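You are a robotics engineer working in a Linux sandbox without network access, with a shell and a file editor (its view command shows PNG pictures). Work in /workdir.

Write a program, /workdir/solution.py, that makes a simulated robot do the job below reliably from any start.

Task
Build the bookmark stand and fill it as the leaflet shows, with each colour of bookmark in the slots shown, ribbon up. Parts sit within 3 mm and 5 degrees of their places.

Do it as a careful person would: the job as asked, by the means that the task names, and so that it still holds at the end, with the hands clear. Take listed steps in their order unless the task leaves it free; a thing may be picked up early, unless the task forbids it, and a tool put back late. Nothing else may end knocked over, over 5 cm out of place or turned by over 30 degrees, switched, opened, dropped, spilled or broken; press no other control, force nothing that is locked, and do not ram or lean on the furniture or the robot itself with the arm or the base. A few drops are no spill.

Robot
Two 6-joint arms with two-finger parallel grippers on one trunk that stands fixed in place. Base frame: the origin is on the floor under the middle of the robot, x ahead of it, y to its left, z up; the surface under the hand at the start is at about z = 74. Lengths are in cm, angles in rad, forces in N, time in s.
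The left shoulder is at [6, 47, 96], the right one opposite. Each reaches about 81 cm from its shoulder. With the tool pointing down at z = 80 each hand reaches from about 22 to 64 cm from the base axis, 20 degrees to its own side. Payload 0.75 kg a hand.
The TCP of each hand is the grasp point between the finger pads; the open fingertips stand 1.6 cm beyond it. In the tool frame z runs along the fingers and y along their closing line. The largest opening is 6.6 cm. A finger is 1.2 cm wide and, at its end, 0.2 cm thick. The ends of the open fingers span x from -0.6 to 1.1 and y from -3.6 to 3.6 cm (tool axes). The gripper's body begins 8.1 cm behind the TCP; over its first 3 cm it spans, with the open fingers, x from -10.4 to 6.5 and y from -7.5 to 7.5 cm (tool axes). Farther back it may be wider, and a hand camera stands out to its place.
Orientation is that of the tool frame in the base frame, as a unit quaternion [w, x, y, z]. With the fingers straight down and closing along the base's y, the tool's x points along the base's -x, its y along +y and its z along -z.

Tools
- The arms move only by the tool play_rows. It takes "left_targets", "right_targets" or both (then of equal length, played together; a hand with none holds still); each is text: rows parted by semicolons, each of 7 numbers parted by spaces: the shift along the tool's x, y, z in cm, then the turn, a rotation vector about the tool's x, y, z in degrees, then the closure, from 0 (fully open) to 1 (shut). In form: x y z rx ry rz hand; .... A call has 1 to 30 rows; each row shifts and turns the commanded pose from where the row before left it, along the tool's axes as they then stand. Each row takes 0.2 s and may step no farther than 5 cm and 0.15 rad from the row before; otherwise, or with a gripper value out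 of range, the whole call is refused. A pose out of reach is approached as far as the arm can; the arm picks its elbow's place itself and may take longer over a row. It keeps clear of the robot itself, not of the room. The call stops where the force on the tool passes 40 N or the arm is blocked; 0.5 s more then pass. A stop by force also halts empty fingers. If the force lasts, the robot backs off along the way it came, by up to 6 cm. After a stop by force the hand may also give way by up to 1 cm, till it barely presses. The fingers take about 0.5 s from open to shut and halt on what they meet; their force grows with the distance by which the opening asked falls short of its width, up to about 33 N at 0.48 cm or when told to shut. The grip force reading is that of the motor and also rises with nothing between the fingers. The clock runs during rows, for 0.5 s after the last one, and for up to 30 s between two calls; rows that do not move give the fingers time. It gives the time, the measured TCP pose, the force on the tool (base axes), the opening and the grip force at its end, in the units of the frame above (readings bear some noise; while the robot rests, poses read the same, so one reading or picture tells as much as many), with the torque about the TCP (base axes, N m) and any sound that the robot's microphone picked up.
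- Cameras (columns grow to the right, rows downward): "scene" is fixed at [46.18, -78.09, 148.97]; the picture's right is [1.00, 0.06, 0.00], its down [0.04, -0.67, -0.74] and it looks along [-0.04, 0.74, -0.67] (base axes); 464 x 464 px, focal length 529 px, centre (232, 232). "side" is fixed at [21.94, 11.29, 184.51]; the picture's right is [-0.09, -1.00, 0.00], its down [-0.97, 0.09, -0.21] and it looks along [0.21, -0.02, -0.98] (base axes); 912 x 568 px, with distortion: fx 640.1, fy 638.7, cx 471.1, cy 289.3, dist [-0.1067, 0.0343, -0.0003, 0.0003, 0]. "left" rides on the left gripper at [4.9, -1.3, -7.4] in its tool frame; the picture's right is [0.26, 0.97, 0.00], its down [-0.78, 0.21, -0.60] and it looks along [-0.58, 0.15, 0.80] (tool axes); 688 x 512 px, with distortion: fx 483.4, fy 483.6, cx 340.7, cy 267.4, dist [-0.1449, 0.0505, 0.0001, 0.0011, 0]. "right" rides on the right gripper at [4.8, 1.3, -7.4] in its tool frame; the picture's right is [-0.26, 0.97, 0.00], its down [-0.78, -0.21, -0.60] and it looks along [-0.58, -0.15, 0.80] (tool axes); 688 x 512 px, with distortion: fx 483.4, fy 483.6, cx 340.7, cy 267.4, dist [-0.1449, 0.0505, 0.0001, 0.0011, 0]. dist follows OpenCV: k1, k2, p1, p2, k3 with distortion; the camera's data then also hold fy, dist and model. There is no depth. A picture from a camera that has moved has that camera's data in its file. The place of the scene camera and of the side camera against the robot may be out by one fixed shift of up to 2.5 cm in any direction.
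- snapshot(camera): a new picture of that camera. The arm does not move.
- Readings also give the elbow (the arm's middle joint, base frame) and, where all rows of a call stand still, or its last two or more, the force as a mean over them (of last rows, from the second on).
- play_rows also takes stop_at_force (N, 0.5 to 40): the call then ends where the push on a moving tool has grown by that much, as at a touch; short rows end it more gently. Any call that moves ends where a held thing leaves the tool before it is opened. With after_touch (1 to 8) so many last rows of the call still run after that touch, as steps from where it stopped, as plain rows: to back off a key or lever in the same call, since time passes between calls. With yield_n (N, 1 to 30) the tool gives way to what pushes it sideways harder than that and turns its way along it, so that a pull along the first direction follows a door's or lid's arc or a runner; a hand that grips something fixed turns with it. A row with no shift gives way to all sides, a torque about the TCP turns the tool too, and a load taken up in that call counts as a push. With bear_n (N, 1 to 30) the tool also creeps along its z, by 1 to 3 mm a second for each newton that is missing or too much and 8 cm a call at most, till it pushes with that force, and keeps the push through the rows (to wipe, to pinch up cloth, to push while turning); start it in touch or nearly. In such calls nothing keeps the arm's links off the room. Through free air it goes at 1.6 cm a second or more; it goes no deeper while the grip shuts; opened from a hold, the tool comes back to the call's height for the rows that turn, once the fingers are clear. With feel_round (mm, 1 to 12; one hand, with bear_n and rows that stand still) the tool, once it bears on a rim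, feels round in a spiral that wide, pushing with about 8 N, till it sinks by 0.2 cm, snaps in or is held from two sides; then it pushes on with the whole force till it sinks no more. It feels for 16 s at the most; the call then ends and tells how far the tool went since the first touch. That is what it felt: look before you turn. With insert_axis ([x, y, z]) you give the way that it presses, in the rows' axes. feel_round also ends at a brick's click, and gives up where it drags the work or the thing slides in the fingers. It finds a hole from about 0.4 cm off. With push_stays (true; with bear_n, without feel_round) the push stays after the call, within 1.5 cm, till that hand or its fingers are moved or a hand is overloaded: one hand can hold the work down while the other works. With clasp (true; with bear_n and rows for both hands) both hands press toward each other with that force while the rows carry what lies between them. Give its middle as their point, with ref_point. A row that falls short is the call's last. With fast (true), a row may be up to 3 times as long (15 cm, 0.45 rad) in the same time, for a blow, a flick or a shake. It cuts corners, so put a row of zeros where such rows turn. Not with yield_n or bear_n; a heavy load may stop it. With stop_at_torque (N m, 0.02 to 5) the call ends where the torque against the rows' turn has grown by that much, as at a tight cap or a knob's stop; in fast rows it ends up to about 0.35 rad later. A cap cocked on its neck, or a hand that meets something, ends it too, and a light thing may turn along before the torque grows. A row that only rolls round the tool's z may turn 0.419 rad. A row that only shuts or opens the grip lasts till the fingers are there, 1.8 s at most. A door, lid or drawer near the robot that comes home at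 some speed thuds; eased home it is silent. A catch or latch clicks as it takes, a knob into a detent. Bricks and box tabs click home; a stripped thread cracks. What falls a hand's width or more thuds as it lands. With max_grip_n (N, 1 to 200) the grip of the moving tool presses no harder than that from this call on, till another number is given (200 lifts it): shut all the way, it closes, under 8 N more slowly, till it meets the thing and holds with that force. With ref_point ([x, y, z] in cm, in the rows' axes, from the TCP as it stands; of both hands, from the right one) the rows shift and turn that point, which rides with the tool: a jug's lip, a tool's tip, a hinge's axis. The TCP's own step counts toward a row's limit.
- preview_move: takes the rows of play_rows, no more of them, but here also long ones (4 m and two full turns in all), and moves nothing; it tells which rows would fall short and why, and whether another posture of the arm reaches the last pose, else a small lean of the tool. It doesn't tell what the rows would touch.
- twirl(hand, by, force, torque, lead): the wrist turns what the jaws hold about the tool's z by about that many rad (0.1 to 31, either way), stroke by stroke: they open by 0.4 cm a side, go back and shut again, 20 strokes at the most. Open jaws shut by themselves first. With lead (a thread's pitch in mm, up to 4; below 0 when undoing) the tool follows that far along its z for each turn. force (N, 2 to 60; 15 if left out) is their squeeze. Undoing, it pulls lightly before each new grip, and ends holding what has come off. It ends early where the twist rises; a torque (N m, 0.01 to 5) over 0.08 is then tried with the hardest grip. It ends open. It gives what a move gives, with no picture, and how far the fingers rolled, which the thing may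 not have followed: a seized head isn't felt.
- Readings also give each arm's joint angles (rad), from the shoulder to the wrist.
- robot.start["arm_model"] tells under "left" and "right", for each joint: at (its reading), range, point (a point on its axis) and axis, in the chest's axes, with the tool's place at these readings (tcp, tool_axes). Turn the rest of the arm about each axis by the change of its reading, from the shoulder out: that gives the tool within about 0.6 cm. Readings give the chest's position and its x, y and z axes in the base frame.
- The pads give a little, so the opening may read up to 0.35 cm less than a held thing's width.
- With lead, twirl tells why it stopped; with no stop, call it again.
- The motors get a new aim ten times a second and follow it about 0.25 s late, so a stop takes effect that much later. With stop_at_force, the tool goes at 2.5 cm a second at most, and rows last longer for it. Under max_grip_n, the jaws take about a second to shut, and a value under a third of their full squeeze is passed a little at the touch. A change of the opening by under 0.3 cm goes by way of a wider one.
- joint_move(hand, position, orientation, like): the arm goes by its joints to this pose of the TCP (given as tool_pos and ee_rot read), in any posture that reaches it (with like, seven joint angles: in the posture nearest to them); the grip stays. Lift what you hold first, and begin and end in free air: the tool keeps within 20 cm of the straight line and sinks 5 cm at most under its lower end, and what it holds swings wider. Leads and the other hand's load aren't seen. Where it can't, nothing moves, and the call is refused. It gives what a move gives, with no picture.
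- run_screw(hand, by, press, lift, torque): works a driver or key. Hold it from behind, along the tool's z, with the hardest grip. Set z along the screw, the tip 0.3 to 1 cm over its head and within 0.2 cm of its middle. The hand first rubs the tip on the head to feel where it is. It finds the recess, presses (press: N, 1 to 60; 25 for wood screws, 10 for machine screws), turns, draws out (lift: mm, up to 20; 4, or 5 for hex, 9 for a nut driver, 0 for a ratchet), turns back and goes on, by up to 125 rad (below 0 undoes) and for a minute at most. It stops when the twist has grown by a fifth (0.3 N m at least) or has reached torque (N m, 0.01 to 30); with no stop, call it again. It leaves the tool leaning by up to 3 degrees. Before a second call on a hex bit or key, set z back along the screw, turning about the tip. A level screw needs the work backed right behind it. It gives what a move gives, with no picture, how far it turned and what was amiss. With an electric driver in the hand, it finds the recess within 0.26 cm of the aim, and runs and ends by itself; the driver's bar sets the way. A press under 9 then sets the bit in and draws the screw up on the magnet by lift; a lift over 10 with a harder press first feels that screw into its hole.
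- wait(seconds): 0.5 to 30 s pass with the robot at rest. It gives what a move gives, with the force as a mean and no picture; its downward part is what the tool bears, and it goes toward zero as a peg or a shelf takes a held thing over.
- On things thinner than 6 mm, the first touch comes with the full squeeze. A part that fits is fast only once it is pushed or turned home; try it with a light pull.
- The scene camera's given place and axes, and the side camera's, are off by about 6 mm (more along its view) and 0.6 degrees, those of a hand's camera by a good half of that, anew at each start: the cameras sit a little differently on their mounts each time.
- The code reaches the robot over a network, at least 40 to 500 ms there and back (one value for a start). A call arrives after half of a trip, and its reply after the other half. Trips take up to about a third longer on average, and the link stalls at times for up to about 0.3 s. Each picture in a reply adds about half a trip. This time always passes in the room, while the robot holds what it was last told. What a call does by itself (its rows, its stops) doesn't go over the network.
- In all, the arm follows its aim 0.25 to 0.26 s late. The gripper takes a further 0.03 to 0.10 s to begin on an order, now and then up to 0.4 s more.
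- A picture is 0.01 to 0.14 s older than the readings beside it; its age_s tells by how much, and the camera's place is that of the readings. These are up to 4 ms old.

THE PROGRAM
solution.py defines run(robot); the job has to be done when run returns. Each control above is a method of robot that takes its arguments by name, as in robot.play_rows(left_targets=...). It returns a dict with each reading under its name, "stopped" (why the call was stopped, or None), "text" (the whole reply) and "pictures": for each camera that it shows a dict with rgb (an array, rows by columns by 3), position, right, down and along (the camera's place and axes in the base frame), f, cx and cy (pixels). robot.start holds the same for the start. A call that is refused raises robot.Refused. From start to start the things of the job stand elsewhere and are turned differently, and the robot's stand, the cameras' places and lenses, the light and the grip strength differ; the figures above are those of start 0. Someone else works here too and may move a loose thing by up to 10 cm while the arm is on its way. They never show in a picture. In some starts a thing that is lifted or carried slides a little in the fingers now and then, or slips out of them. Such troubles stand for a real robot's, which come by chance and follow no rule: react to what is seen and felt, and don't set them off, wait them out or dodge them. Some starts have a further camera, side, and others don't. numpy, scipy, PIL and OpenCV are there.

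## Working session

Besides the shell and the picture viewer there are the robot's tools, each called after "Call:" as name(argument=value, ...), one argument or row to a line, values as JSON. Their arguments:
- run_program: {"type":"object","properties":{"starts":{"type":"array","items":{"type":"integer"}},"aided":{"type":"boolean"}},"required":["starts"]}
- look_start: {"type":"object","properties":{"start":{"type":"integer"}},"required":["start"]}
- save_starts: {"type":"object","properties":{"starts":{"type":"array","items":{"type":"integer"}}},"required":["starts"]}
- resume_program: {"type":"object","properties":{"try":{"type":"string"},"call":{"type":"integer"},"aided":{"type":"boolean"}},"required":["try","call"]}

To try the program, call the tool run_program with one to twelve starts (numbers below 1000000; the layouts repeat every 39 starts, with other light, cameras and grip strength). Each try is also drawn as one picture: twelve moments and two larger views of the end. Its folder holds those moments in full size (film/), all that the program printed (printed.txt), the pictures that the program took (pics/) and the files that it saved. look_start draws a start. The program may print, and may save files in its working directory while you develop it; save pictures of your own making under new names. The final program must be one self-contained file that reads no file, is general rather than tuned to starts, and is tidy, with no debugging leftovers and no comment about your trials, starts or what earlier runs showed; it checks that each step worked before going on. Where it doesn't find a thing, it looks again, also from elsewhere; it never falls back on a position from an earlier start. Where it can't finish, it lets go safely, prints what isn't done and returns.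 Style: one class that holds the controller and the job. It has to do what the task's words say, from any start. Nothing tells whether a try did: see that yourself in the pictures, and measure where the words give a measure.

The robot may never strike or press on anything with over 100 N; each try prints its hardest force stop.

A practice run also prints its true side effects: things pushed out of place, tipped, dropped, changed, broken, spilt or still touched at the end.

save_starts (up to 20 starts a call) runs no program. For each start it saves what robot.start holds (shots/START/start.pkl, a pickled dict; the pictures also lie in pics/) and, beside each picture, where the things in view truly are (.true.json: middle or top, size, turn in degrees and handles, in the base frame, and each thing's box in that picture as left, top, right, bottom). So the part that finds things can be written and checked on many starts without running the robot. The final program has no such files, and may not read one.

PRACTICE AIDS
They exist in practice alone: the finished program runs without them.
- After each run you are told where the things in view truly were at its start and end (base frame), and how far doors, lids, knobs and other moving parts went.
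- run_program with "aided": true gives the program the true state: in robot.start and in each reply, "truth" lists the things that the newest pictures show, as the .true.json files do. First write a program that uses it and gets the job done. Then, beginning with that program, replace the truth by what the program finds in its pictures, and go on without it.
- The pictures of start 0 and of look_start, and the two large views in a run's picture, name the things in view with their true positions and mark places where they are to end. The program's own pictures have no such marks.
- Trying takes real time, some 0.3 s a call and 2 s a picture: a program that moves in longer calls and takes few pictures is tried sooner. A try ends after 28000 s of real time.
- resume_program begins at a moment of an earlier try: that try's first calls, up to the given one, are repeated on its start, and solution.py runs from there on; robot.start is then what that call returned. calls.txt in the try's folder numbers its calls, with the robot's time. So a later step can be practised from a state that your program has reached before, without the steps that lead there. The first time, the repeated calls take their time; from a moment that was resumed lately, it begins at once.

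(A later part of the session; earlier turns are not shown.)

```bash
cd /workdir/dev; cat job.py
```

```text
#---

    def survey(self):
        """Looks the table over from one place after another until all that is needed is found; tells whether it is."""
        def needed():
            return [name for name in self.missing() if name == "base" or not any(map(self.held, HANDS))]

        spots = [("left", 48, 34, 0), ("right", 50, -26, 0), ("left", 42, 4, -30), ("left", 32, 34, -20),
                 ("right", 42, -4, 40), ("right", 50, -40, 20), ("left", 30, 12, -60), ("left", 42, 50, 10),
                 ("right", 32, -20, 50), ("left", 54, 16, -20), ("right", 56, -14, 30), ("left", 26, 48, 30)]
        last_seen = [self.where(name)[:3, 3] for name in needed()]
        for hand, x, y, heading in [(HANDS[int(y < 0)], x, y, None) for x, y, z in last_seen if z > 0] + 2 * spots:
            if needed() and not self.held(hand):
                self.look_at(hand, (x, y, TABLE + 2), 42, heading, 62)
        if needed():
            print(f"Cannot find: {', '.join(needed())}.")
        return not needed()

    # ------------------------------------------------------------ handling parts

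    def strain_of(self, hand, poses, opening, *ignore):
        """A cost for gripping a part at these tool poses; infinite where the arm cannot or may not go."""
        margin = self.reach(hand, poses).min()
        if margin < 0:
            return np.inf
        balls = hand_balls(hand, opening)
        fingers = self.clearance(hand, poses, balls[:8], ignore, other=False).min()
        body = self.clearance(hand, poses, balls[8:], ignore, other=False).min()
        if fingers < -0.6 or body < 0.2:
            return np.inf
        return 150 * max(0.2 - margin, 0) ** 2 + 3 * max(0.2 - fingers, 0) + max(1.5 - body, 0)

    def upright(self, name):
        """The pose in which to take a thing. A bookmark that is drawn out leaning wedges in its slot."""
        pose = self.where(name)
        return flat(*pose[:3, 3], yaw_of(pose)) if name in BOOKMARKS else pose

    def choose_lean(self, hand, grasp):
        """Lets the hand lean a little sideways as it takes hold, where that helps its reach; gives the cost."""
        least = np.inf
        for lean in sorted(range(-grasp.lean, grasp.lean + 1, 4), key=abs):
            if abs(lean) / 8 < least:
                tool = frame(grasp.point, turn("x", lean)) @ frame(-grasp.point) @ grasp.tool
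                start = self.upright(grasp.name) @ tool
                poses = np.array([start, raised(start, 4)])
                cost = abs(lean) / 8 + self.strain_of(hand, poses, grasp.opening, grasp.name)
                if cost < least:
                    least, grasp.taking = cost, tool
        return least

    def choose_grasp(self, hand, names, places, lift):
        """The easiest way to take one of some parts and set it down at one of some places."""
        best = Record(cost=np.inf)
        depths = {name: self.where(name)[0, 3] * (name in BOOKMARKS) for name in names}
        for grasp in sorted((grasp for name in names for grasp in grasps_of(name)), key=lambda grasp: grasp.cost):
            body, balls = self.nodes[grasp.name].shape, hand_balls(hand, grasp.opening)[8:]
            if grasp.cost > best.cost:
                break
            if (box_distance(apply(grasp.tool, balls[:, :3]), body.low, body.high) < balls[:, 3] + 0.3).any():
                continue
            cost = grasp.cost + self.choose_lean(hand, grasp) + 0.5 * (depths[grasp.name] - min(depths.values()))
            if cost > best.cost:
                continue
            for index, place in enumerate(places):
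                end = np.array([place @ grasp.tool, raised(place @ grasp.tool, lift)])
                whole = cost + self.strain_of(hand, end, grasp.release, grasp.name, "back board")
                if whole < best.cost:
                    best = Record(**{**vars(grasp), "cost": whole, "place": index})
        if best.cost == np.inf:
            raise Trouble(f"the {hand} arm has no way to take {' or '.join(names)} to its place")
        self.note("grasp", best.name, best.cost, best.point, int(np.degrees(np.arcsin(-best.tool[2, 0])).round()), yaw_of(places[best.place] @ best.tool @ frame(rotation=DOWN)), 57.3 * norm(untwist(inv(best.tool) @ best.taking)[3:]))
        return best

    def height_over(self, grasp):
        """How far a thing stands out above the point where it is pinched."""
        rotation = self.where(grasp.name)[:3, :3]
        return ((self.nodes[grasp.name].shape.points - grasp.point) @ rotation[2]).max()

    def reach_for(self, hand, grasp):
        """Closes the fingers on a thing, guided by the hand's camera."""
        name, tips, top = grasp.name, FINGERTIP[None], self.height_over(grasp)

        def goal(height, aim=1.0):
            return raised(self.upright(name) @ frame(aim * grasp.offset) @ grasp.taking, height)

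        def look_again():
            self.look(hand, name)
            if not self.known(name) or separation(expected, goal(0)) > 3:
                raise Trouble(f"the {name} has moved")

        expected = goal(0)
        self.travel(hand, goal(max(top + 1.5, TABLE + 11 - apply(expected, FINGERTIP)[2])))
        look_again()
        if self.clearance(hand, goal(top + 1.5)[None], ignore=[name])[0] < 1:
            self.grip(hand, grasp.opening)
        for _ in range(3):
            if self.miss(hand, goal(top + 1.5), tips) > 0.6:
                self.move(hand, goal(top + 1.5), speed=2.0)
                look_again()
        self.grip(hand, grasp.opening)
        for aim in (1.15, 1.55, 0.75):
            if grasp.offset.any():
                self.move(hand, goal(top + 0.4, aim))
                self.settle(hand, goal(top + 0.4, aim), tips)
            self.move(hand, goal(0, aim), speed=1.2, learn=not grasp.offset.any())
            self.note("at grasp", inv(goal(0)) @ self.where(hand))
            if not grasp.offset.any() or (self.where(hand) - goal(0))[2, 3] < top - 0.3:
                break
            self.move(hand, raised(self.where(hand), 1.5), learn=False)
            self.loosen(name, NUDGE)
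            look_again()
        self.settle(hand, goal(0, aim), tips, 0.2 if top > 1 else 0.1)
        width = self.grip(hand, 0, max_grip_n=FULL_GRIP)
        self.note("width", width, inv(goal(0)) @ self.where(hand))
        if not max(0.12, grasp.width - 0.35) < width < grasp.width + 0.25:
            self.grip(hand, grasp.opening)
            self.move(hand, goal(top + 2))
            self.loosen(name, SETTLING)
            raise Trouble(f"the fingers missed the {name}")
        grasp.places = [(self.nodes[name].parent, self.nodes[name].pose)]
        turned = inv(grasp.tool)[:3, :3]
        point = apply(self.relative(name, hand), grasp.point) * (1, 0, 1)
        self.add(name, hand, frame(point - turned @ grasp.point, turned), self.play_in_grip(grasp))
        self.arms[hand].grasp = grasp

    def play_in_grip(self, grasp):
        about_tips = adjoint(frame(grasp.point))
        return about_tips @ spread(0.15, 0.03, 0.15, 0.3 if grasp.name in BOOKMARKS else 1.5, 1.2, 0.6) @ about_tips.T

    def pick_up(self, hand, grasp):
        """Lifts a thing off what it stands in. A bookmark is held lightly till it is out, so that it cannot wedge."""
        support = self.nodes[grasp.name].parent
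        self.reach_for(hand, grasp)
        start = self.where(hand)
        self.move(hand, raised(start, 3.5), speed=1.0, max_grip_n=LIGHT_GRIP if grasp.name in BOOKMARKS else FULL_GRIP)
        self.grip(hand, 0, max_grip_n=FULL_GRIP)
        if support:
            self.loosen(support, NUDGE)
            if support == "holder" and self.came_along(hand, support, start):
                self.move(hand, start, speed=0.5, learn=False)
                self.let_go(hand, support)
                self.loosen(support, 16 * NUDGE)
                self.add(grasp.name, *grasp.places[0], SETTLING)
                raise Trouble(f"the {support} came up with the {grasp.name}")

    def came_along(self, hand, support, start):
        """Whether the hand's camera sees a support better where it would hang than where it stood."""
        view, slack = self.snap(hand), spread(0.15, 0.15, 0.3, 2, 2, 0.5)
        hanging = self.relative(hand, view.camera) @ inv(start) @ self.where(support)
        fits = [self.try_fit(view, support, slack, together=True, start=pose) for pose in (None, hanging)]
        stayed, lifted = (fit.edges * fit.colour if fit else 0 for fit in fits)
        self.note("support", support, stayed, lifted)
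        return lifted > max(1.2 * stayed, 0.25)

    def let_go(self, hand, parent):
        """Opens just enough, backs off upward and opens fully."""
        grasp = self.arms[hand].grasp
        self.attach(grasp.name, parent, SETTLING)
        self.grip(hand, grasp.release)
        self.move(hand, raised(self.where(hand), max(self.height_over(grasp) + 1.2, 4)), speed=1.5)
        self.grip(hand, WIDEST)

    def views_of(self, eye, step, stay=True, avoid=()):
        """Yields pictures of a step's place: from where the eye is, if it is to stay, then from elsewhere."""
        marks = [*(leading_points(step.part) + (0, 0, step.gates[0] + 0.5)),
                 (0, 0, 12 if step.part in BOOKMARKS else 2)]
        for aside in [None] * stay + list(step.asides):
            if aside is None:
                view = self.look(eye)
            else:
                stand = self.where("base")
                heading = yaw_of(stand) + 90 + (aside if eye == "right" else -aside)
                view = self.look_at(eye, apply(stand @ step.pose, marks), 28, heading, 34 + aside / 10, avoid)
            if view and self.known("base"):
                yield view

    def watch(self, hand, step, stay=True):
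        """Measures the held part against the stand with the other hand's camera."""
        grasp = self.arms[hand].grasp
        end = self.where("base") @ step.slant @ step.pose @ self.relative(hand, grasp.name)
        views = self.views_of(OTHER[hand], step, stay, [end])
        if not any(self.sees(view, grasp.name, 4 * self.play_in_grip(grasp)) for view in views):
            raise Trouble(f"the {grasp.name} and its place cannot be seen")

    def after_contact(self, hand, step):
        """Measures anew, since the stand may have slid and the part may have shifted in the fingers."""
        self.loosen("base", NUDGE)
        self.loosen(step.part, self.play_in_grip(self.arms[hand].grasp))
        self.watch(hand, step)

    def staging(self, hand, pose):
        """A tool pose near another, with room all round and a straight way on."""
        shifts = np.array(list(product((0, -1.5, 1.5), (0, -1.5, 1.5), (1.6, 2.6, 3.8))))
        poses = frames(shifts @ self.where("base")[:3, :3].T, np.eye(3)) @ pose
        free = np.minimum(self.clearance(hand, poses, other=False), 1.4) - 0.1 * norm(shifts, axis=1)
        free += [min(self.clearance(hand, between(first, pose, (0.3, 0.6)), other=False).min(), 0.5) for first in poses]
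        return poses[np.argmax(free - 9 * (self.reach(hand, poses) < 0))]

    def insert(self, hand, step):
        """Lines the held part up over its place, watched by the other hand, and lowers it in."""
        name, arm, depth = step.part, self.arms[hand], step.gates[0]
        slack = 4 * self.play_in_grip(arm.grasp)

        def goal(height, lead=(0, 0, 0)):
            return frame(lead) @ self.where("base") @ raised(step.slant @ step.pose, height) @ self.relative(hand, name)

        def tips():
            return apply(self.relative(name, hand), leading_points(name))

        def height():
            return self.misfit(step)[:, 2].max()

        def passes(gate):
            """The arm drifts about as much as the fit allows, so it may take several light tries, each aimed off."""
            lead = np.zeros(3)
            for attempt in range(4):
                if attempt or height() > gate + 0.7:
                    self.move(hand, goal(gate + 0.4, lead), speed=0.4, learn=False)
                if attempt and (name in BOOKMARKS or attempt % 2 == 0):
                    self.after_contact(hand, step)
                    self.sees(self.look(hand), name, slack)
                self.settle(hand, goal(gate + 0.35, lead), tips(), 0.17)
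                self.note("settled", self.misfit(step).ravel(), lead)
                self.move(hand, goal(gate - 0.45, lead), speed=0.3, learn=False)
                self.note("entry", gate, self.misfit(step).ravel(), self.reading[hand + "_contact_force"])
                if height() > gate - 0.3 and np.abs(self.misfit(step)[:, :2]).max() < 0.2:
                    self.play(hand, [raised(arm.command, -0.3)] * 2)
                self.after_contact(hand, step)
                self.note("seen", self.misfit(step).ravel())
                if height() < gate - 0.2:
                    return True
                if norm(self.misfit(step) - (0, 0, gate), axis=1).max() > 1.2:
                    break
                if height() > gate + 0.25:  # it was stopped, so it is lower than it seems
                    self.nodes[name].pose = self.nodes[name].pose @ frame((0, 0, gate - height()))
                lead -= (apply(self.where(hand), tips()) - apply(goal(0), tips())).mean(0) * (0.5, 0.5, 0)
            return False

        def seats():
            self.move(hand, goal(-0.15), speed=0.4, learn=False)
            self.note("down", self.misfit(step).ravel(), self.reading[hand + "_contact_force"])
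            self.after_contact(hand, step)
            self.note("seen", self.misfit(step).ravel())
            return np.abs(self.misfit(step)).max() < min(step.gates[-1] - 0.4, 0.6)

        self.travel(hand, self.staging(hand, goal(depth + 0.6)))
        for _ in range(4):
            self.loosen(name, slack)
            self.watch(hand, step, stay=False)
            self.sees(self.look(hand), name, slack)
            self.note("in hand", arm.grasp.tool @ self.relative(name, hand))
            self.move(hand, goal(depth + 0.6), speed=1.0)
            self.watch(hand, step)
            self.sees(self.look(hand), name, slack)
            self.note("hover", self.misfit(step).ravel(), np.sqrt(np.diag(self.doubt_of(name, "base"))) * (1, 1, 1, 57, 57, 57))
            if all(passes(gate) for gate in step.gates) and seats():
                return
            way_out = depth + 0.8 - self.misfit(step)[:, 2].min()
            self.move(hand, raised(self.where(hand), way_out), speed=0.6, learn=False)
            self.loosen("base", NUDGE)
            for side in HANDS:
                self.loosen(side + " joints", JOINT_DOUBT / 16)
            step.asides = np.roll(step.asides, -1)
        raise Trouble(f"the {name} does not go in")

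    def confirm(self, eye, step):
        """Checks that a part sits in its place, from more sides if in doubt."""
        seen = False
        for view in self.views_of(eye, step):
            if self.sees(view, step.part, 4 * SETTLING):
                seen = True
                self.note("PLACED", step.label, inv(step.pose) @ self.relative(step.part, "base"))
                if self.sits(step):
                    lean = untwist(inv(step.pose) @ self.relative(step.part, "base")) * (0, 0, 0, 1, 0, 0)
                    self.add(step.part, "base", step.pose @ twist(lean * (step.part in BOOKMARKS)), SEATED)
                    step.done = True
                    return
            self.loosen(step.part, SETTLING)
        if not seen:
            self.lose(step.part)
        raise Trouble(f"the {step.label} does not sit in its place")

    def misfit(self, step):
        """How far the leading points of a step's part are from their places."""
        points = leading_points(step.part)
        place = step.slant @ step.pose if self.nodes[step.part].parent in HANDS else step.pose
        return apply(inv(place) @ self.relative(step.part, "base"), points) - points

    def sits(self, step):
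        """Whether a part is in its place. A bookmark's foot cannot be seen there, but its slot leaves it no play."""
        return norm(self.misfit(step) * ((0.6, 0.6, 1) if step.part in BOOKMARKS else 1), axis=1).max() < 0.3

    def fit_part(self, step):
        """One step of the leaflet: takes a part unless it is in hand, puts it in and checks it."""
        hand = "right" if step.kind in PALETTE else "left"
        if not self.held(hand):
            used = [other.part for other in self.steps]
            names = [step.part] if step.part else [name for name in self.things() if name not in used and (
                name.startswith(step.kind) or self.nodes[name].shape.colour == step.kind)]
            places = [step.pose] if step.kind in ("side", "sign") else [step.pose, step.pose @ HALF_TURN]
            grasp = self.choose_grasp(hand, names, self.where("base") @ step.slant @ places, step.gates[0] + 2.2)
            if step.label == "back rail":
                grasp.release = grasp.width + 0.35
            self.pick_up(hand, grasp)
            step.part, step.pose = grasp.name, places[grasp.place]
            grasp.places.append(("base", step.pose))
        self.insert(hand, step)
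        self.let_go(hand, "base")
        self.confirm(OTHER[hand], step)

    def lean_of(self, step):
        """By how many degrees a step's part leans toward the back of the stand."""
        return np.degrees(np.arcsin(self.relative(step.part, "base")[1, 2]))

    def straighten(self, step):
        """Sets a leaning bookmark upright.

        At full lean its foot is against the far wall of the slot. Nudged just past upright, it rests on that wall.
        """
        name, way = step.part, np.sign(self.lean_of(step))
        hand, yaw = ("left", 180) if step.pose[0, 3] < 0 else ("right", 0)
        rail = min(RAILS, key=lambda rail: abs(self.relative(rail, "base")[1, 3] - step.pose[1, 3]))

        def over_slot():
            line = self.relative(rail, "base")
            x, _, z = step.pose[:3, 3]
            return self.where("base") @ frame((x, line[1, 3] + (x - line[0, 3]) * line[1, 0] / line[0, 0], z + 13.3))

        def goal(aside, height=0.0):
            return over_slot() @ frame((0, way * aside, height), facing(yaw, -15)) @ frame(-FINGERTIP)

        top, tips = abs(np.radians(self.lean_of(step))) * 13.5, FINGERTIP[None]
        self.grip(hand, 1.5)
        self.travel(hand, goal(top, 6))
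        self.move(hand, goal(top, 2.5))
        self.settle(hand, goal(top, 2.5), tips, 0.2)
        self.move(hand, goal(top), *([goal(1.6)] if top < 0.85 else []), goal(0.2), speed=0.7)
        self.look(hand)
        if not self.known("base"):
            raise Trouble("the stand has moved")
        self.move(hand, goal(-0.3), speed=0.2, learn=False)
        self.settle(hand, goal(-0.3), tips, 0.12)
        self.grip(hand, 0.45, max_grip_n=LIGHT_GRIP)
        self.note("nudge", name, self.lean_of(step), way * apply(inv(over_slot()) @ self.where(hand), FINGERTIP)[1], self.reading[hand + "_opening"], apply(inv(over_slot()) @ self.where(hand), FINGERTIP)[2], self.steps.index(step) - 6)
        self.grip(hand, 2.2, max_grip_n=FULL_GRIP)
        self.move(hand, goal(0, 6), speed=2.0)

    def inspect(self):
        """Looks at the stand from both ends and checks that every part is still in its place."""
        points = apply(self.where("base"), [(0, -2.2, 19), (0, 3.4, 22), (0, -6, 6)])
        heading, verdicts = yaw_of(self.where("base")) + 90, {step.part: [] for step in self.steps}
        for hand, aside in (("left", -55), ("right", 55)):
            self.grip(hand, WIDEST)
            view = self.look_at(hand, points, 34, heading + aside, 40)
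            for name in verdicts.keys() & (view.fits if view else ()):
                if view.fits[name].amount > 30:
                    verdicts[name].append(self.sees(view, name, SETTLING))
        if not self.known("base"):
            raise Trouble("the stand has moved")
        for step in self.steps:
            step.done = any(verdicts[step.part] or [True]) and self.sits(step)

    def tidy_bookmarks(self):
        """Straightens the bookmarks that have tipped in their slots, the back row first."""
        self.inspect()
        for limit in (1.9, 1.9, 2.1, 2.1, 2.2, 2.3):
            self.note("leans", np.array([self.lean_of(step) for step in self.steps[6:]]))
            leaning = [step for step in self.steps[::-1]
                       if step.done and step.part in BOOKMARKS and abs(self.lean_of(step)) > limit]
            if not leaning:
                break
            for step in leaning:
                self.straighten(step)
            self.inspect()

    # ------------------------------------------------------------ bringing the base within reach

    def slide_path(self, start, goal, ignore):
        """Poses along which the base can slide to a goal, and how clear of other things it stays."""
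        outline = self.nodes["base"].shape.probes * (1, 1, 0) + (0, 0, 0.4)
        first = np.array([*start[:2, 3], yaw_of(start)])
        last = np.array([*goal[:2, 3], first[2] + wrap(yaw_of(goal) - first[2])])
        parts = np.linspace(0, 1, 21)[:, None]
        best = (-np.inf, None)
        for attempt in range(80):
            bow = (first + last) / 2 + self.rng.normal(size=3) * (10, 10, 40) * min(attempt / 20, 1)
            spots = (1 - parts) ** 2 * first + 2 * parts * (1 - parts) * bow + parts ** 2 * last
            poses = frames(spots * (1, 1, 0) + (0, 0, TABLE), turn("z", spots[:, 2:]))
            points = outline @ poses[:, :3, :3].transpose(0, 2, 1) + poses[:, None, :3, 3]
            free = np.minimum(self.distances(points, [*self.family("base"), *ignore], room=False), points[..., 0] - 19)
            spare = (free.min(1) - np.minimum(1.5, free[0].min() - 0.3 + 2 * parts[:, 0])).min()
            best = max(best, (spare, poses), key=lambda item: item[0])
            if spare >= 0:
                break
        return best

    def park(self, name, zone):
        """Lays a rail aside, out of a zone given by points, where the arm has room to take it again."""
        probes = self.nodes[name].shape.probes * (1, 1, 0) + (0, 0, 0.4)
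        spots = [flat(x, y, TABLE, yaw) for x, y, yaw in product(range(22, 42, 2), range(24, 58, 4), range(0, 180, 30))]
        spots += [self.where("rack") @ frame((0, y, 0.8)) for y in (-4, -6.5, -9)]
        scores = []
        for spot in spots:
            points, ignore = apply(spot, probes), [name] if spot[2, 3] < TABLE + 0.4 else [name, "rack"]
            free = min(self.distances(points, ignore, room=False).min(), cdist(points, zone).min() - 2,
                       points[:, 0].min() - 18)
            scores.append(min(free, 2.4 + free / 8) - 0.1 * max(norm(spot[:2, 3] - (42, 34)), 9))
        places = [spots[index] @ half for index in np.argsort(scores)[-3:] for half in (np.eye(4), HALF_TURN)]
        grasp = self.choose_grasp("left", [name], places, 4)
        self.pick_up("left", grasp)
        end = places[grasp.place] @ self.relative("left", name)
        self.travel("left", raised(end, 4))
        self.move("left", end, speed=0.8, learn=False)
        self.let_go("left", None)
        self.look("left")

    def bring_base(self):
        """Slides the base, pinched by the wall outside a slot, to where both arms can work on it."""
        start, best = self.where("base"), Record(cost=np.inf)
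        for goal in (WORKPLACE, WORKPLACE @ HALF_TURN):
            spare, path = self.slide_path(start, goal, RAILS)
            for hand, grasp in product(HANDS, grasps_of("base")):
                cost = grasp.cost - 4 * min(spare, 0) + abs(wrap(yaw_of(goal) - yaw_of(start))) / 60
                if cost < best.cost:
                    poses = np.array([raised(start, 3), *path[::4], raised(goal, 4)]) @ grasp.tool
                    cost += self.strain_of(hand, poses, grasp.opening, "base", *RAILS)
                if cost < best.cost:
                    best = Record(**{**vars(grasp), "cost": cost, "hand": hand, "path": path, "spare": spare})
        if best.cost == np.inf:
            raise Trouble("the base is out of reach")
        self.note("slide", best.hand, best.cost, best.spare)
        zone = np.vstack([apply(pose, self.nodes["base"].shape.probes) for pose in best.path])
        for name in RAILS:
            if cdist(apply(self.where(name), self.nodes[name].shape.probes), zone).min() < 2.5:
                self.park(name, zone)
        hand = best.hand
        self.reach_for(hand, best)
        path = best.path @ self.relative(hand, "base")
        path[:, 2, 3] = self.where(hand)[2, 3]
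        try:
            self.make_way(OTHER[hand], path[::4])
            self.glide(hand, np.array([self.where(hand), *path[2:]]), 1.3)
            self.move(hand, self.where(hand), learn=False)
        finally:
            self.let_go(hand, None)
            pose = self.where("base")
            self.add("base", None, flat(*pose[:2, 3], TABLE, wrap(yaw_of(pose) + 90, 180) - 90), 16 * NUDGE + FLATNESS)
        self.look_at(hand, pose[:3, 3], 32)
        if not self.base_in_place():
            raise Trouble("the base has not arrived")

    def base_in_place(self):
        offset = inv(WORKPLACE) @ self.where("base")
        return self.known("base") and norm(offset[:2, 3]) < 3 and abs(yaw_of(offset)) < 7

    def make_way(self, hand, poses):
        """Sends a hand home if it stands near any of these poses of the other."""
        other = OTHER[hand]
        if self.arm_gap(hand, *arm_balls(self.links[other], poses, self.load_balls(other))).min() < 4:
            self.travel(hand, HOME[hand])

    # ------------------------------------------------------------ the job

    def put_down(self, hand):
        """Sets what a hand holds on a free spot of the table."""
        points = apply(self.where(self.held(hand)), self.nodes[self.held(hand)].shape.points[::5])
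        shifts = self.rng.uniform((-20, -30, 0), (20, 30, 0), (300, 3)) + (0, 0, TABLE + 0.1 - points[:, 2].min())
        poses, points = frames(shifts, np.eye(3)) @ self.where(hand), points + shifts[:, None]
        free = np.minimum(self.distances(points, room=False), points[..., 0] - 18).min(1)
        barred = (self.reach(hand, poses) < 0.05) | (self.clearance(hand, raised(poses, 4), other=False) < 2)
        goal = poses[np.argmax(free - 99 * barred)]
        self.travel(hand, raised(goal, 4))
        self.move(hand, goal, speed=0.8, learn=False)
        self.let_go(hand, None)

    def back_off(self, keep):
        """Lifts both hands clear and empties them, except of the parts to keep."""
        for hand in HANDS:
            if self.clearance(hand, self.where(hand)[None], other=False)[0] < 1:
                self.move(hand, raised(self.where(hand), 4), speed=1.0, learn=False)
            if not self.held(hand):
                self.grip(hand, WIDEST)
            elif self.held(hand) not in keep:
                self.put_down(hand)

    def retire(self):
        self.back_off(keep=())
        for hand in HANDS:
            self.travel(hand, HOME[hand])

    def persist(self, action, *arguments):
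        """Tries a piece of the job up to six times, first looking for what is missing; tells whether it worked."""
        self.note("STEP", arguments[0].label if arguments else action.__name__)
        for attempt in range(6):
            try:
                if attempt:
                    self.back_off(keep=[step.part for step in self.steps])
                if action != self.retire and not self.survey():
                    return False
                action(*arguments)
                return True
            except (Trouble, self.robot.Refused, np.linalg.LinAlgError) as trouble:
                print(f"Trouble: {trouble}.")
                self.note("TROUBLE", str(trouble))
        return False

    def work(self):
        for hand in HANDS:
            self.calibrate_camera(hand, self.snap(hand))
        if self.persist(self.sort_bookmarks) and self.persist(self.bring_base):
            self.build()
        self.persist(self.retire)
        undone = [step.label for step in self.steps if not step.done]
        print(f"Not in place: {', '.join(undone)}." if undone else "The stand is built and filled.")
        self.note("DONE", undone)

    def build(self):
        if all(step.done or self.persist(self.fit_part, step) for step in self.steps):
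            self.persist(self.tidy_bookmarks)


def run(robot):
    BookmarkStand(robot).work()
```

```bash
cd /workdir/dev; cat core.py; cat arm.py
```

```text
from vis import *
from arm import *
#---
# ---------------------------------------------------------------- the robot and its job

HANDS = ("left", "right")
OTHER = {"left": "right", "right": "left"}
HOME = {"left": frame((27, 42, 108), facing(-10)), "right": frame((27, -42, 108), facing(10))}
RAILS = ("rail 1", "rail 2")
BOOKMARKS = tuple(f"bookmark {number}" for number in range(1, 9))
PALETTE = ("green", "pink", "yellow", "blue")
LIGHT_GRIP, FULL_GRIP = 3, 200
WORKPLACE = flat(29, 4, TABLE, -90)  # where both arms reach all of the stand
SPHERE = Rotation.create_group("O").apply((0.36, 0.36, 0.86))

# Doubts about poses, as covariances.
JOINT_DOUBT = np.diag(np.radians([1.2, 0.6, 0.8, 3, 2, 3.3]) ** 2)  # the motors' readings
SLOP = spread(0.08, 0.08, 0.08, 0.2, 0.2, 0.2)  # the part of an arm's error that changes with its posture
JITTER = spread(0.012, 0.012, 0.012, 0.08, 0.08, 0.08)  # the fit of one shape to a picture
ROUGH = spread(0.1, 0.1, 0.1, 0.4, 0.4, 0.4)  # the fit of a group of shapes
FLATNESS = spread(0.01, 0.01, 0.02, 0.05, 0.05, 0.05)  # a thing that lies on the table
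NUDGE = spread(0.12, 0.12, 0.001, 0.002, 0.002, 0.5)  # how far a touch slides it
SETTLING = spread(0.1, 0.1, 0.12, 2.0, 0.6, 0.5)  # a part that has just been let go
SEATED = spread(0.04, 0.04, 0.02, 2.0, 0.1, 0.2)  # a part in its place
SWAY = spread(0.005, 0.02, 0.005, 2.0, 0.05, 0.2)  # how far a bookmark tips in its slot


class Trouble(Exception):
    """A step did not work."""


class BookmarkStand:
    """Controls both arms, keeps one joint estimate of arms, cameras and parts, and does the job."""

    def __init__(self, robot):
        self.robot = robot
        self.reading = robot.start
        self.rng = np.random.default_rng(0)
        self.nodes, self.doubt = {}, np.zeros((0, 0))
        self.links = {hand: arm_links(robot.start, hand) for hand in HANDS}
        self.arms, self.steps = {}, leaflet_steps()
        self.votes = np.zeros((len(BOOKMARKS), len(PALETTE)))
        for hand in HANDS:
            links, tool = self.links[hand], self.read_tool(hand)
            picture = robot.start["pictures"].get(hand) or robot.snapshot(camera=hand)["pictures"][hand]
            self.arms[hand] = Record(links=links, angles=inverse(links, tool), offsets=np.zeros(6), command=tool,
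                                     opening=WIDEST, learnt=np.zeros((2, 6)), way=np.zeros(6), in_step=False,
                                     grasp=None, mount=inv(tool) @ camera_pose(picture), view=develop(picture, None))
            self.add(hand + " shoulder", None, frame(links.shoulder), spread(0.4, 0.4, 0.3, 0.15, 0.15, 0.1))
            self.add(hand + " joints", hand + " shoulder", np.eye(4), JOINT_DOUBT)
            self.add(hand + " flange", hand + " joints", np.eye(4), spread(0.15, 0.1, 0.15, 0.3, 0.3, 0.3))
            self.add(hand, hand + " flange", np.eye(4), SLOP)
            self.add(hand + " camera", hand, self.arms[hand].mount, spread(0.3, 0.3, 0.5, 0.3, 0.3, 0.4))
            self.pose_joints(hand)
            self.absorb(self.sensitivity(hand), np.diag([4.0, 4, 4, 0, 0, 0]), JITTER)
        self.lay_out_kit()

    def note(self, *items):  #DEV
        pass  #DEV

    # ------------------------------------------------------------ the estimate

    def add(self, name, parent, pose, doubt, body=None):
        """Enters a frame with its pose on its parent, or starts its estimate anew."""
        if name not in self.nodes:
            self.nodes[name] = Record(block=slice(len(self.doubt), len(self.doubt) + 6), gain=np.eye(6), shape=None)
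            self.doubt = np.pad(self.doubt, (0, 6))
        node = self.nodes[name]
        node.parent, node.pose, node.shape, node.lost = parent, pose, body or node.shape, False
        self.doubt[node.block] = self.doubt[:, node.block] = 0
        self.doubt[node.block, node.block] = doubt

    def where(self, name):
        if name is None:
            return np.eye(4)
        return self.where(self.nodes[name].parent) @ self.nodes[name].pose

    def relative(self, name, origin):
        return inv(self.where(origin)) @ self.where(name)

    def sensitivity(self, name, origin=None):
        """How errors of the whole estimate move a frame against another, in its own axes."""
        if name is None:
            return np.zeros((6, len(self.doubt)))
        node = self.nodes[name]
        rows = adjoint(inv(node.pose)) @ self.sensitivity(node.parent)
        rows[:, node.block] += node.gain
        return rows if origin is None else rows - adjoint(self.relative(origin, name)) @ self.sensitivity(origin)

    def doubt_of(self, name, origin=None):
        rows = self.sensitivity(name, origin)
        return rows @ self.doubt @ rows.T

    def loosen(self, name, doubt):
        block = self.nodes[name].block
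        self.doubt[block, block] += doubt

    def attach(self, name, parent, doubt):
        """Lets a thing ride on another frame from where it is now."""
        node = self.nodes[name]
        change = np.eye(len(self.doubt))
        change[node.block] = self.sensitivity(name, parent)
        node.pose, node.parent = self.relative(name, parent), parent
        self.doubt = change @ self.doubt @ change.T
        self.loosen(name, doubt)

    def pose_joints(self, hand):
        arm, node = self.arms[hand], self.nodes[hand + " joints"]
        tool, node.gain, _ = forward(arm.links, arm.angles + arm.offsets)
        node.pose = frame(-arm.links.shoulder) @ tool

    def set_angles(self, hand, tool):
        """Takes in a read pose; the part of the arm's error that depends on posture fades with the way gone."""
        arm, node = self.arms[hand], self.nodes[hand]
        kept = np.exp(-separation(forward(arm.links, arm.angles)[0], tool) / 40)
        arm.angles = inverse(arm.links, tool)
        node.pose = twist(kept * untwist(node.pose))
        self.doubt[node.block] *= kept
        self.doubt[:, node.block] *= kept
        self.loosen(hand, (1 - kept ** 2) * SLOP)
        self.pose_joints(hand)

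    def absorb(self, rows, information, noise):
        cross = self.doubt @ rows.T
        self.doubt -= cross @ information @ inv(np.eye(6) + (rows @ cross + noise) @ information) @ cross.T
        self.doubt = (self.doubt + self.doubt.T) / 2

    def correct(self, name, origin, pose, information, noise):
        """Kalman update from the fitted pose of one frame on another."""
        rows, prior = self.sensitivity(name, origin), self.doubt_of(name, origin)
        expected = self.relative(name, origin)
        goal = expected @ twist(prior @ inv(prior + noise) @ untwist(inv(expected) @ pose))
        for _ in range(2):
            miss = untwist(inv(self.relative(name, origin)) @ goal)
            change = self.doubt @ rows.T @ np.linalg.solve(prior + 0.01 * noise, miss)
            for key, node in self.nodes.items():
                if key.endswith("joints"):
                    self.arms[key.split()[0]].offsets += change[node.block]
                    self.pose_joints(key.split()[0])
                else:
                    node.pose = node.pose @ twist(change[node.block])
        self.absorb(self.sensitivity(name, origin), information, noise)

    def lose(self, name):
        """Notes that a part has fallen; it is to be sought on the table below."""
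        self.add(name, None, flat(*self.where(name)[:2, 3], TABLE) @ frame(rotation=turn("x", 90)), ROUGH)
        self.nodes[name].lost = True

    def known(self, name):
        return name is None or not self.nodes[name].lost and self.known(self.nodes[name].parent)

    def things(self):
        return [name for name, node in self.nodes.items() if node.shape and self.known(name)]

    def family(self, name):
        """A thing and all that rides on it."""
        return [name] + [member for child, node in self.nodes.items() if node.parent == name and not node.lost
                         for member in self.family(child)]

    def held(self, hand):
        return next((name for name in self.things() if self.nodes[name].parent == hand), None)

    # ------------------------------------------------------------ seeing

    def snap(self, hand):
        """A new picture from a hand, with both grippers masked out."""
        arm = self.arms[hand]
        picture = self.robot.snapshot(camera=hand)["pictures"][hand]
        self.set_angles(hand, camera_pose(picture) @ inv(arm.mount))
        view = arm.view = develop(picture, arm.view.cast)
        view.camera, view.fits = hand + " camera", {}
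        for owner in HANDS:
            for side in (-1, 1):
                corners = finger_corners(self.reading[owner + "_opening"], side)
                corners = [*corners, *(1.7 * corners[4:] - 0.7 * corners[:4])]
                paint(view.covered, view, apply(self.relative(owner, view.camera), corners))
        other = OTHER[hand]
        balls = hand_balls(other, self.reading[other + "_opening"])
        centres, radii = arm_balls(self.links[other], self.where(other)[None], balls)
        for centre, radius in zip(apply(inv(self.where(view.camera)), centres[0, 6:]), radii[6:]):
            paint(view.covered, view, centre + 0.85 * radius * SPHERE)
        view.covered = cv2.dilate(view.covered, np.ones((9, 9)))
        return view

    def scene(self, view, without=()):
        return [(self.nodes[name].shape, self.relative(name, view.camera))
                for name in self.things() if name not in without]

    def try_fit(self, view, name, slack=JITTER, together=False, start=None):
        names = self.family(name) if together else [name]
        members = [(self.nodes[member].shape, self.relative(member, name)) for member in names]
        fit = fit_edges(view, members, self.relative(name, view.camera) if start is None else start,
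                        self.doubt_of(name, view.camera) + slack, self.scene(view, names), self.rng)
        if fit:
            fit.faint = self.nodes[name].shape.colour == "white"
            washed_out = not together and fit.edges > 0.6 and fit.colour > 0.08  # by sunlight or shadow
            fit.good = (fit.edges > (0.36 if fit.faint else 0.48) and (fit.colour > 0.3 or washed_out)
                        and fit.surprise < 6)
        return fit

    def update(self, view, names=None):
        """Fits the things in a picture one by one, the best known and best seen first."""
        scene, seen = self.scene(view), {}
        for name in names or self.things():
            pose = self.relative(name, view.camera)
            edges = visible_edges(view, self.nodes[name].shape, pose, scene)
            edge_on = name in BOOKMARKS and abs(inv(pose)[1, 3]) < 0.17 * norm(inv(pose)[:3, 3] - (0, 0, 7))
            if edges.weight.sum() > 6 and not edge_on:
                slopes = np.hstack([edges.gradient, np.cross(edges.points, edges.gradient)]) @ adjoint(pose)
                seen[name] = (edges.weight.sum(), slopes.T @ slopes / len(slopes))

        def blur(name):
            return np.sqrt((self.doubt_of(name, view.camera) * seen[name][1]).sum())

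        def promise(name):
            return sum(seen[member][0] for member in self.family(name) if member in seen) / (3 + blur(name))

        while seen:
            name = max(seen, key=promise)
            if blur(name) > 4 and len(self.family(name)) > 1:
                fit = self.try_fit(view, name, ROUGH, together=True)
                if fit and fit.good and fit.amount > 2 * blur(name):
                    self.correct(name, view.camera, fit.pose, fit.information, ROUGH)
            fit = self.try_fit(view, name) if seen[name][0] > min(1.5 * blur(name), 30) else None
            if fit:
                view.fits[name] = fit
                if fit.good:
                    self.correct(name, view.camera, fit.pose, fit.information, JITTER)
            del seen[name]
        return view

    def calibrate_camera(self, hand, view):
        """Finds where the camera sits on its hand from the outline of the open fingers."""
        bare = Record(**{**vars(view), "covered": 0 * view.covered})
        fits = [fit_edges(bare, [(fingers_shape(), np.eye(4))], self.relative(hand, view.camera),
                          self.doubt_of(hand, view.camera) + JITTER, [], self.rng) for _ in range(4)]
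        fit = max(filter(None, fits), key=lambda fit: fit.edges, default=None)
        if fit is None or fit.edges < 0.8:
            return False
        self.correct(hand, view.camera, fit.pose, fit.information / 4, JITTER)
        return True

    # ------------------------------------------------------------ moving

    def read_tool(self, hand):
        waist, shoulder, _, elbow, roll, pitch, spin = self.reading[hand + "_joint angles"]
        sign = self.links[hand].mirror
        angles = (sign * waist, shoulder, elbow - np.pi / 2, sign * roll, pitch, sign * spin)
        return forward(self.links[hand], angles)[0]

    def as_read(self, hand, poses):
        """The joint angles that will be read when the tool truly is at these poses."""
        arm = self.arms[hand]
        ideal = frame(arm.links.shoulder) @ inv(self.where(hand + " shoulder")) @ poses
        return inverse(arm.links, ideal @ self.relative(hand + " joints", hand)) - arm.offsets

    def play(self, hand, commands, **options):
        """Sends commanded poses as rows; tells whether they all ran."""
        arm = self.arms[hand]
        rows = []
        for command in commands:
            step = untwist(inv(arm.command) @ command)
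            count = int(max(norm(step[:3]) / 4.8, norm(step[3:]) / 0.145)) + 1
            for index in range(count):
                shift = twist(-step * index / count)[:3, :3] @ step[:3] / count
                rows.append([*shift, *np.degrees(step[3:] / count), 1 - arm.opening / WIDEST])
            arm.command = command
        for first in range(0, len(rows), 30):
            text = "; ".join(" ".join(f"{value:.4f}" for value in row) for row in rows[first:first + 30])
            self.reading = self.robot.play_rows(**{hand + "_targets": text}, **options)
            self.set_angles(hand, self.read_tool(hand))
            done = not self.reading["stopped"] and "out of reach" not in self.reading["text"]
            if not done:
                arm.command, arm.in_step = self.read_tool(hand), False
            self.check_hold(hand)
            if not done:
                break
        return done

    def check_hold(self, hand):
        """Notices a part that has left the fingers. Over the place it came from or goes to, it has fallen in there."""
        name, arm = self.held(hand), self.arms[hand]
        if name and not arm.opening and (self.reading[hand + "_opening"] < 0.1
                                         or "left the tool" in (self.reading["stopped"] or "")):
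            self.note("DROP", name, self.where(name), self.reading[hand + "_opening"], self.reading["text"][-200:])
            for parent, pose in arm.grasp.places:
                if norm((self.relative(name, parent) - pose)[:3, 3] * (1, 1, 0.15)) < 0.7:
                    self.add(name, parent, pose, 4 * SETTLING)
                    break
            else:
                self.lose(name)
            raise Trouble(f"the {name} slipped out of the fingers")

    def renew_command(self, hand):
        """Rows only give steps, so after a call that fell short the aim is set outright. Needs free air."""
        arm = self.arms[hand]
        aim = forward(arm.links, arm.angles + joint_play(arm.links, arm.angles)[0])[0]
        try:
            self.reading = self.robot.joint_move(
                hand=hand, position=aim[:3, 3].tolist(), like=list(self.reading[hand + "_joint angles"]),
                orientation=np.roll(Rotation.from_matrix(aim[:3, :3]).as_quat(), 1).tolist())
        except self.robot.Refused:
            return
        self.set_angles(hand, self.read_tool(hand))
        arm.command, arm.in_step, arm.learnt = aim, not self.reading["stopped"], np.zeros((2, 6))

    def follow(self, hand, poses, learn=True, hold=1, **options):
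        """Runs through true tool poses, each joint's aim leading it by its sag and friction."""
        arm = self.arms[hand]
        turning = start = arm.angles
        spare = inverse(arm.links, arm.command) - start - joint_play(arm.links, start)[0]
        way, commands = np.zeros(6), []
        for angles in self.as_read(hand, np.array(poses)):
            moved = np.abs(angles - turning) > 6e-4
            way, turning = np.where(moved, np.sign(angles - turning), way), np.where(moved, angles, turning)
            sag, friction = joint_play(arm.links, angles)
            lead = np.where(way == 0, spare, way * friction + np.where(way > 0, *arm.learnt))
            commands.append(forward(arm.links, turning + sag + lead)[0])
        done = self.play(hand, commands + commands[-1:] * hold, **options)
        arm.way = np.where(way == 0, arm.way, way) * done
        if done and learn:
            short = np.clip(turning - arm.angles, -0.015, 0.015) * np.abs(way)
            arm.learnt = np.clip(arm.learnt + short * (0.4 + 0.15 * np.array([way, -way])), -0.04, 0.04)
        return done

    def move(self, hand, *goals, speed=3.0, **options):
        """Moves along straight legs at so many cm a row."""
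        poses = [self.where(hand)]
        for goal in goals:
            poses += list(between(poses[-1], goal, eased(separation(poses[-1], goal), speed)))
        return self.follow(hand, poses[1:], **options)

    def miss(self, hand, goal, points):
        """How far from their places some points that ride on the tool are, if the tool is to be at a goal."""
        return norm((apply(self.where(hand), points) - apply(goal, points)) * (1, 1, 0.5), axis=-1).max()

    def settle(self, hand, goal, points, tolerance=0.1):
        """Edges each joint the rest of the way; one that has to turn back first crosses its dead band."""
        arm = self.arms[hand]
        wanted = self.as_read(hand, goal)
        for _ in range(3):
            if self.miss(hand, goal, points) < tolerance:
                return True
            short, jacobian = wanted - arm.angles, forward(arm.links, wanted)[1]
            lever = norm(jacobian[:3].T[:, None] + np.cross(jacobian[3:].T[:, None], points), axis=2).max(1)
            way = np.sign(short) * (np.abs(short) * lever > 0.5 * tolerance)
            lead = np.abs(way) * (0.8 * short + 0.7 * (way - arm.way) * joint_play(arm.links, wanted)[1])
            arm.way = np.where(way == 0, arm.way, way)
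            if not self.play(hand, [forward(arm.links, inverse(arm.links, arm.command) + lead)[0]] * 2):
                break
        return self.miss(hand, goal, points) < tolerance

    def grip(self, hand, opening, **options):
        """Opens or shuts the fingers, each joint's aim amid its dead band so that the arm stays put."""
        arm = self.arms[hand]
        arm.opening, arm.way = opening, np.zeros(6)
        rest = arm.angles + joint_play(arm.links, arm.angles)[0] + arm.learnt.mean(0)
        self.play(hand, [forward(arm.links, rest)[0]] * 3, **options)
        return self.reading[hand + "_opening"]
from geo import *
#---
# ---------------------------------------------------------------- arm kinematics

DOWN = np.diag([-1.0, 1, -1])
STRETCHED = turn("y", -90) @ DOWN
JOINT_LOW = np.array([-2.9, -1.7, -1.25, -2.0, 0.2, -2.95])
JOINT_HIGH = np.array([2.9, 1.2, 1.1, 2.0, 2.15, 2.95])


def arm_links(start, hand):
    """Shoulder and link lengths of an arm that yaws, pitches twice and ends in a roll-pitch-roll wrist."""
    model = start["arm_model"][hand]
    shoulder, elbow, wrist = np.array(model["point"])[[1, 3, 5]]
    upper = elbow - shoulder
    out = np.sign(upper[:2] @ (wrist - shoulder)[:2]) * norm(upper[:2])
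    return Record(shoulder=shoulder + start["chest position"], upper=norm(upper), fore=norm(wrist - elbow),
                  hand=norm(model["tcp"] - wrist), crook=np.arctan2(out, upper[2]) - model["at"][1],
                  mirror=np.sign(model["axis"][0][2]))


def forward(links, angles):
    """The tool's pose, its Jacobian in tool axes, and the joints' places."""
    rotation, point, axes, points = np.eye(3), links.shoulder, [], []
    upper = links.upper * np.array([np.sin(links.crook), 0, np.cos(links.crook)])
    none = np.zeros(3)
    for axis, angle, link in zip((2, 1, 1, 0, 1, 0), angles,
                                 (none, upper, (links.fore, 0, 0), none, none, (links.hand, 0, 0))):
        axes.append(rotation[:, axis])
        points.append(point)
        rotation = rotation @ cv2.Rodrigues(np.eye(3)[axis] * angle)[0]
        point = point + rotation @ link
    rotation, axes, points = rotation @ STRETCHED, np.array(axes), np.array(points)
    jacobian = np.hstack([np.cross(axes, point - points) @ rotation, axes @ rotation]).T
    return frame(point, rotation), jacobian, points


def tool_poses(links, angles):
    """The tool's poses for many sets of joint angles."""
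    upper = Rotation.from_euler("ZY", angles[:, :2] + (0, links.crook))
    forearm = Rotation.from_euler("ZY", np.c_[angles[:, 0], angles[:, 1] + angles[:, 2]])
    hand = forearm * Rotation.from_euler("XYX", angles[:, 3:])
    return frames(links.shoulder + upper.apply((0, 0, links.upper)) + forearm.apply((links.fore, 0, 0))
                  + hand.apply((links.hand, 0, 0)), hand.as_matrix() @ STRETCHED)


def inverse(links, poses):
    """Joint angles (elbow up) for one pose or many; beyond reach the elbow comes out straight."""
    wrist = poses[..., :3, 3] - links.hand * poses[..., :3, 2] - links.shoulder
    bend = np.arccos(np.clip(((wrist ** 2).sum(-1) - links.upper ** 2 - links.fore ** 2)
                             / (2 * links.upper * links.fore), -1, 1))
    lean = (np.arctan2(norm(wrist[..., :2], axis=-1), wrist[..., 2])
            - np.arctan2(links.fore * np.sin(bend), links.upper + links.fore * np.cos(bend)))
    heading = np.arctan2(wrist[..., 1], wrist[..., 0])
    forearm = Rotation.from_euler("ZY", np.stack([heading, lean + bend - np.pi / 2], -1)).inv().as_matrix()
    rest = forearm @ poses[..., :3, :3] @ STRETCHED.T
    return np.stack([heading, lean - links.crook, bend + links.crook - np.pi / 2,
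                     np.arctan2(rest[..., 1, 0], -rest[..., 2, 0]), np.arccos(np.clip(rest[..., 0, 0], -1, 1)),
                     np.arctan2(rest[..., 0, 1], rest[..., 0, 2])], -1)


def joint_play(links, angles):
    """How far each motor's aim must lead its joint: against the arm's weight, and against friction."""
    pose, _, points = forward(links, angles)
    ahead = np.array([np.cos(angles[0]), np.sin(angles[0]), 0])
    elbow, wrist, hand = (np.array([points[2], points[3], apply(pose, (0, 0, -11))]) - links.shoulder) @ ahead
    on_shoulder, on_elbow = elbow + wrist / 2 + hand, wrist / 2 + hand - 1.5 * elbow
    sag = np.array([0, -0.22 * on_shoulder, -0.2 * on_elbow, 0, 0, 0])
    friction = np.array([5, max(4, 0.13 * on_shoulder), 6, 1.5, 1.5, 4])
    return sag / 1000, friction / 1000


def facing(yaw, tilt=0.0):
    """Fingers down with the camera looking along yaw, then tipped forward."""
    return turn("z", yaw) @ turn("y", -tilt) @ DOWN


def grasps_of(name):
    """The ways to pinch a thing. With an offset, one fingertip goes into a slot and the other outside its wall."""
    def holds(point, width, opening, steepest, lean=0, cost=0.0, offset=(0, 0, 0), yaws=(0, 180), best=0):
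        for yaw, tilt in product(yaws, range(-steepest, steepest + 1, 5)):
            tool = frame(point, facing(yaw, tilt)) @ frame(-FINGERTIP)
            yield Record(name=name, point=np.array(point, float), tool=tool, taking=tool, width=width,
                         opening=opening, release=width + 0.4 if any(offset) else min(opening, 3.5), lean=lean,
                         offset=np.array(offset, float), cost=cost + ((tilt - best) / 30) ** 2)

    ways = {"base": [holds((12.17 * end, 0, 0.65), 1.26, 2.1, 35, offset=(0.16 * end, 0, 0), yaws=(-90, 90))
                     for end in (-1, 1)],
            "side": [holds((0.5, 0, 1.2), 0.6, 2.4, 45, lean=12), holds((2, 0, 3.2), 0.6, 2.4, 45, lean=12, cost=0.3)],
            "back": [holds((x, 0, 3.7), 0.4, 2.2, 35, lean=8, cost=abs(x) / 3) for x in (-3, 0, 3)],
            "sign": [holds((x, 0, 2.3), 0.4, 1.8, 35, lean=8, cost=abs(x) / 3) for x in (-3, 0, 3)],
            "rail": [*(holds((x, 0, 1.0), 2.4, 4.0, 35, lean=12, cost=abs(x)) for x in (-4, 0, 4)),
                     *(holds((x, y, 1.53), 1.0, 1.7, 5, cost=8, offset=(0, y / 3, 0))
                       for x, y in product((-1.2, 1.2), (-0.7, 0.7)))],
            "bookmark": [holds((0, 0, 12.2), 0.3, 3.0, 45, best=-10)]}
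    return [grasp for way in ways[name.split()[0]] for grasp in way]


def between(first, last, parts):
    """Poses on the straight way between two."""
    step = untwist(inv(first) @ last)
    return np.array([first @ twist(step * part) for part in parts])


def eased(length, speed):
    """Parts of a way, one for each row, that start and end gently."""
    count = int(1.3 * length / speed + 0.7 * np.sqrt(length)) + 1
    return np.sin(np.pi / 2 * np.arange(1, count + 1) / count) ** 2


def separation(first, last):
    """A length for the way between two poses, a turn counted at the length of the hand."""
    step = untwist(inv(first) @ last)
    return np.hypot(norm(step[:3]), 20 * norm(step[3:]))


def hand_balls(hand, opening):
    """Balls (x, y, z, radius) that cover a gripper, in its tool frame; the first eight are the fingers."""
    finger = [(0.3, 0.25, 1.05, 0.55), (0.2, 0.55, -0.4, 0.95), (0.2, 1.0, -2.5, 1.6), (0.6, 1.3, -5.5, 2.6)]
    side = 1 if hand == "right" else -1
    return np.array([(x, sign * (opening / 2 + y), z, radius) for x, y, z, radius in finger for sign in (-1, 1)]
                    + [(0, y, -9.3, 2.3) for y in (-6.3, -3, 0, 3, 6.3)]
                    + [(5.5, 1.4 * side, -8.2, 1.5), (3.5, side, -10, 1.5), (0, 0, -13, 3.5), (0, 0, -17, 3.5),
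                       (-8.8, 0, -12.2, 3.6), (-4.5, 0, -14, 2.2)])


def arm_balls(links, poses, carried):
    """Centres (pose, ball, xyz) and radii of balls that cover an arm and what its tool carries."""
    angles = inverse(links, poses)
    heading, lean = angles[:, 0], angles[:, 1] + links.crook
    elbow = links.shoulder + links.upper * np.stack(
        [np.cos(heading) * np.sin(lean), np.sin(heading) * np.sin(lean), np.cos(lean)], 1)
    wrist = poses[:, :3, 3] - links.hand * poses[:, :3, 2]
    forearm = wrist[:, None] + np.linspace(0, 1, 6)[:, None] * (elbow - wrist)[:, None]
    tool = carried[:, :3] @ poses[:, :3, :3].transpose(0, 2, 1) + poses[:, None, :3, 3]
    return np.concatenate([tool, forearm], 1), np.append(carried[:, 3], [5.0] * 6)
```

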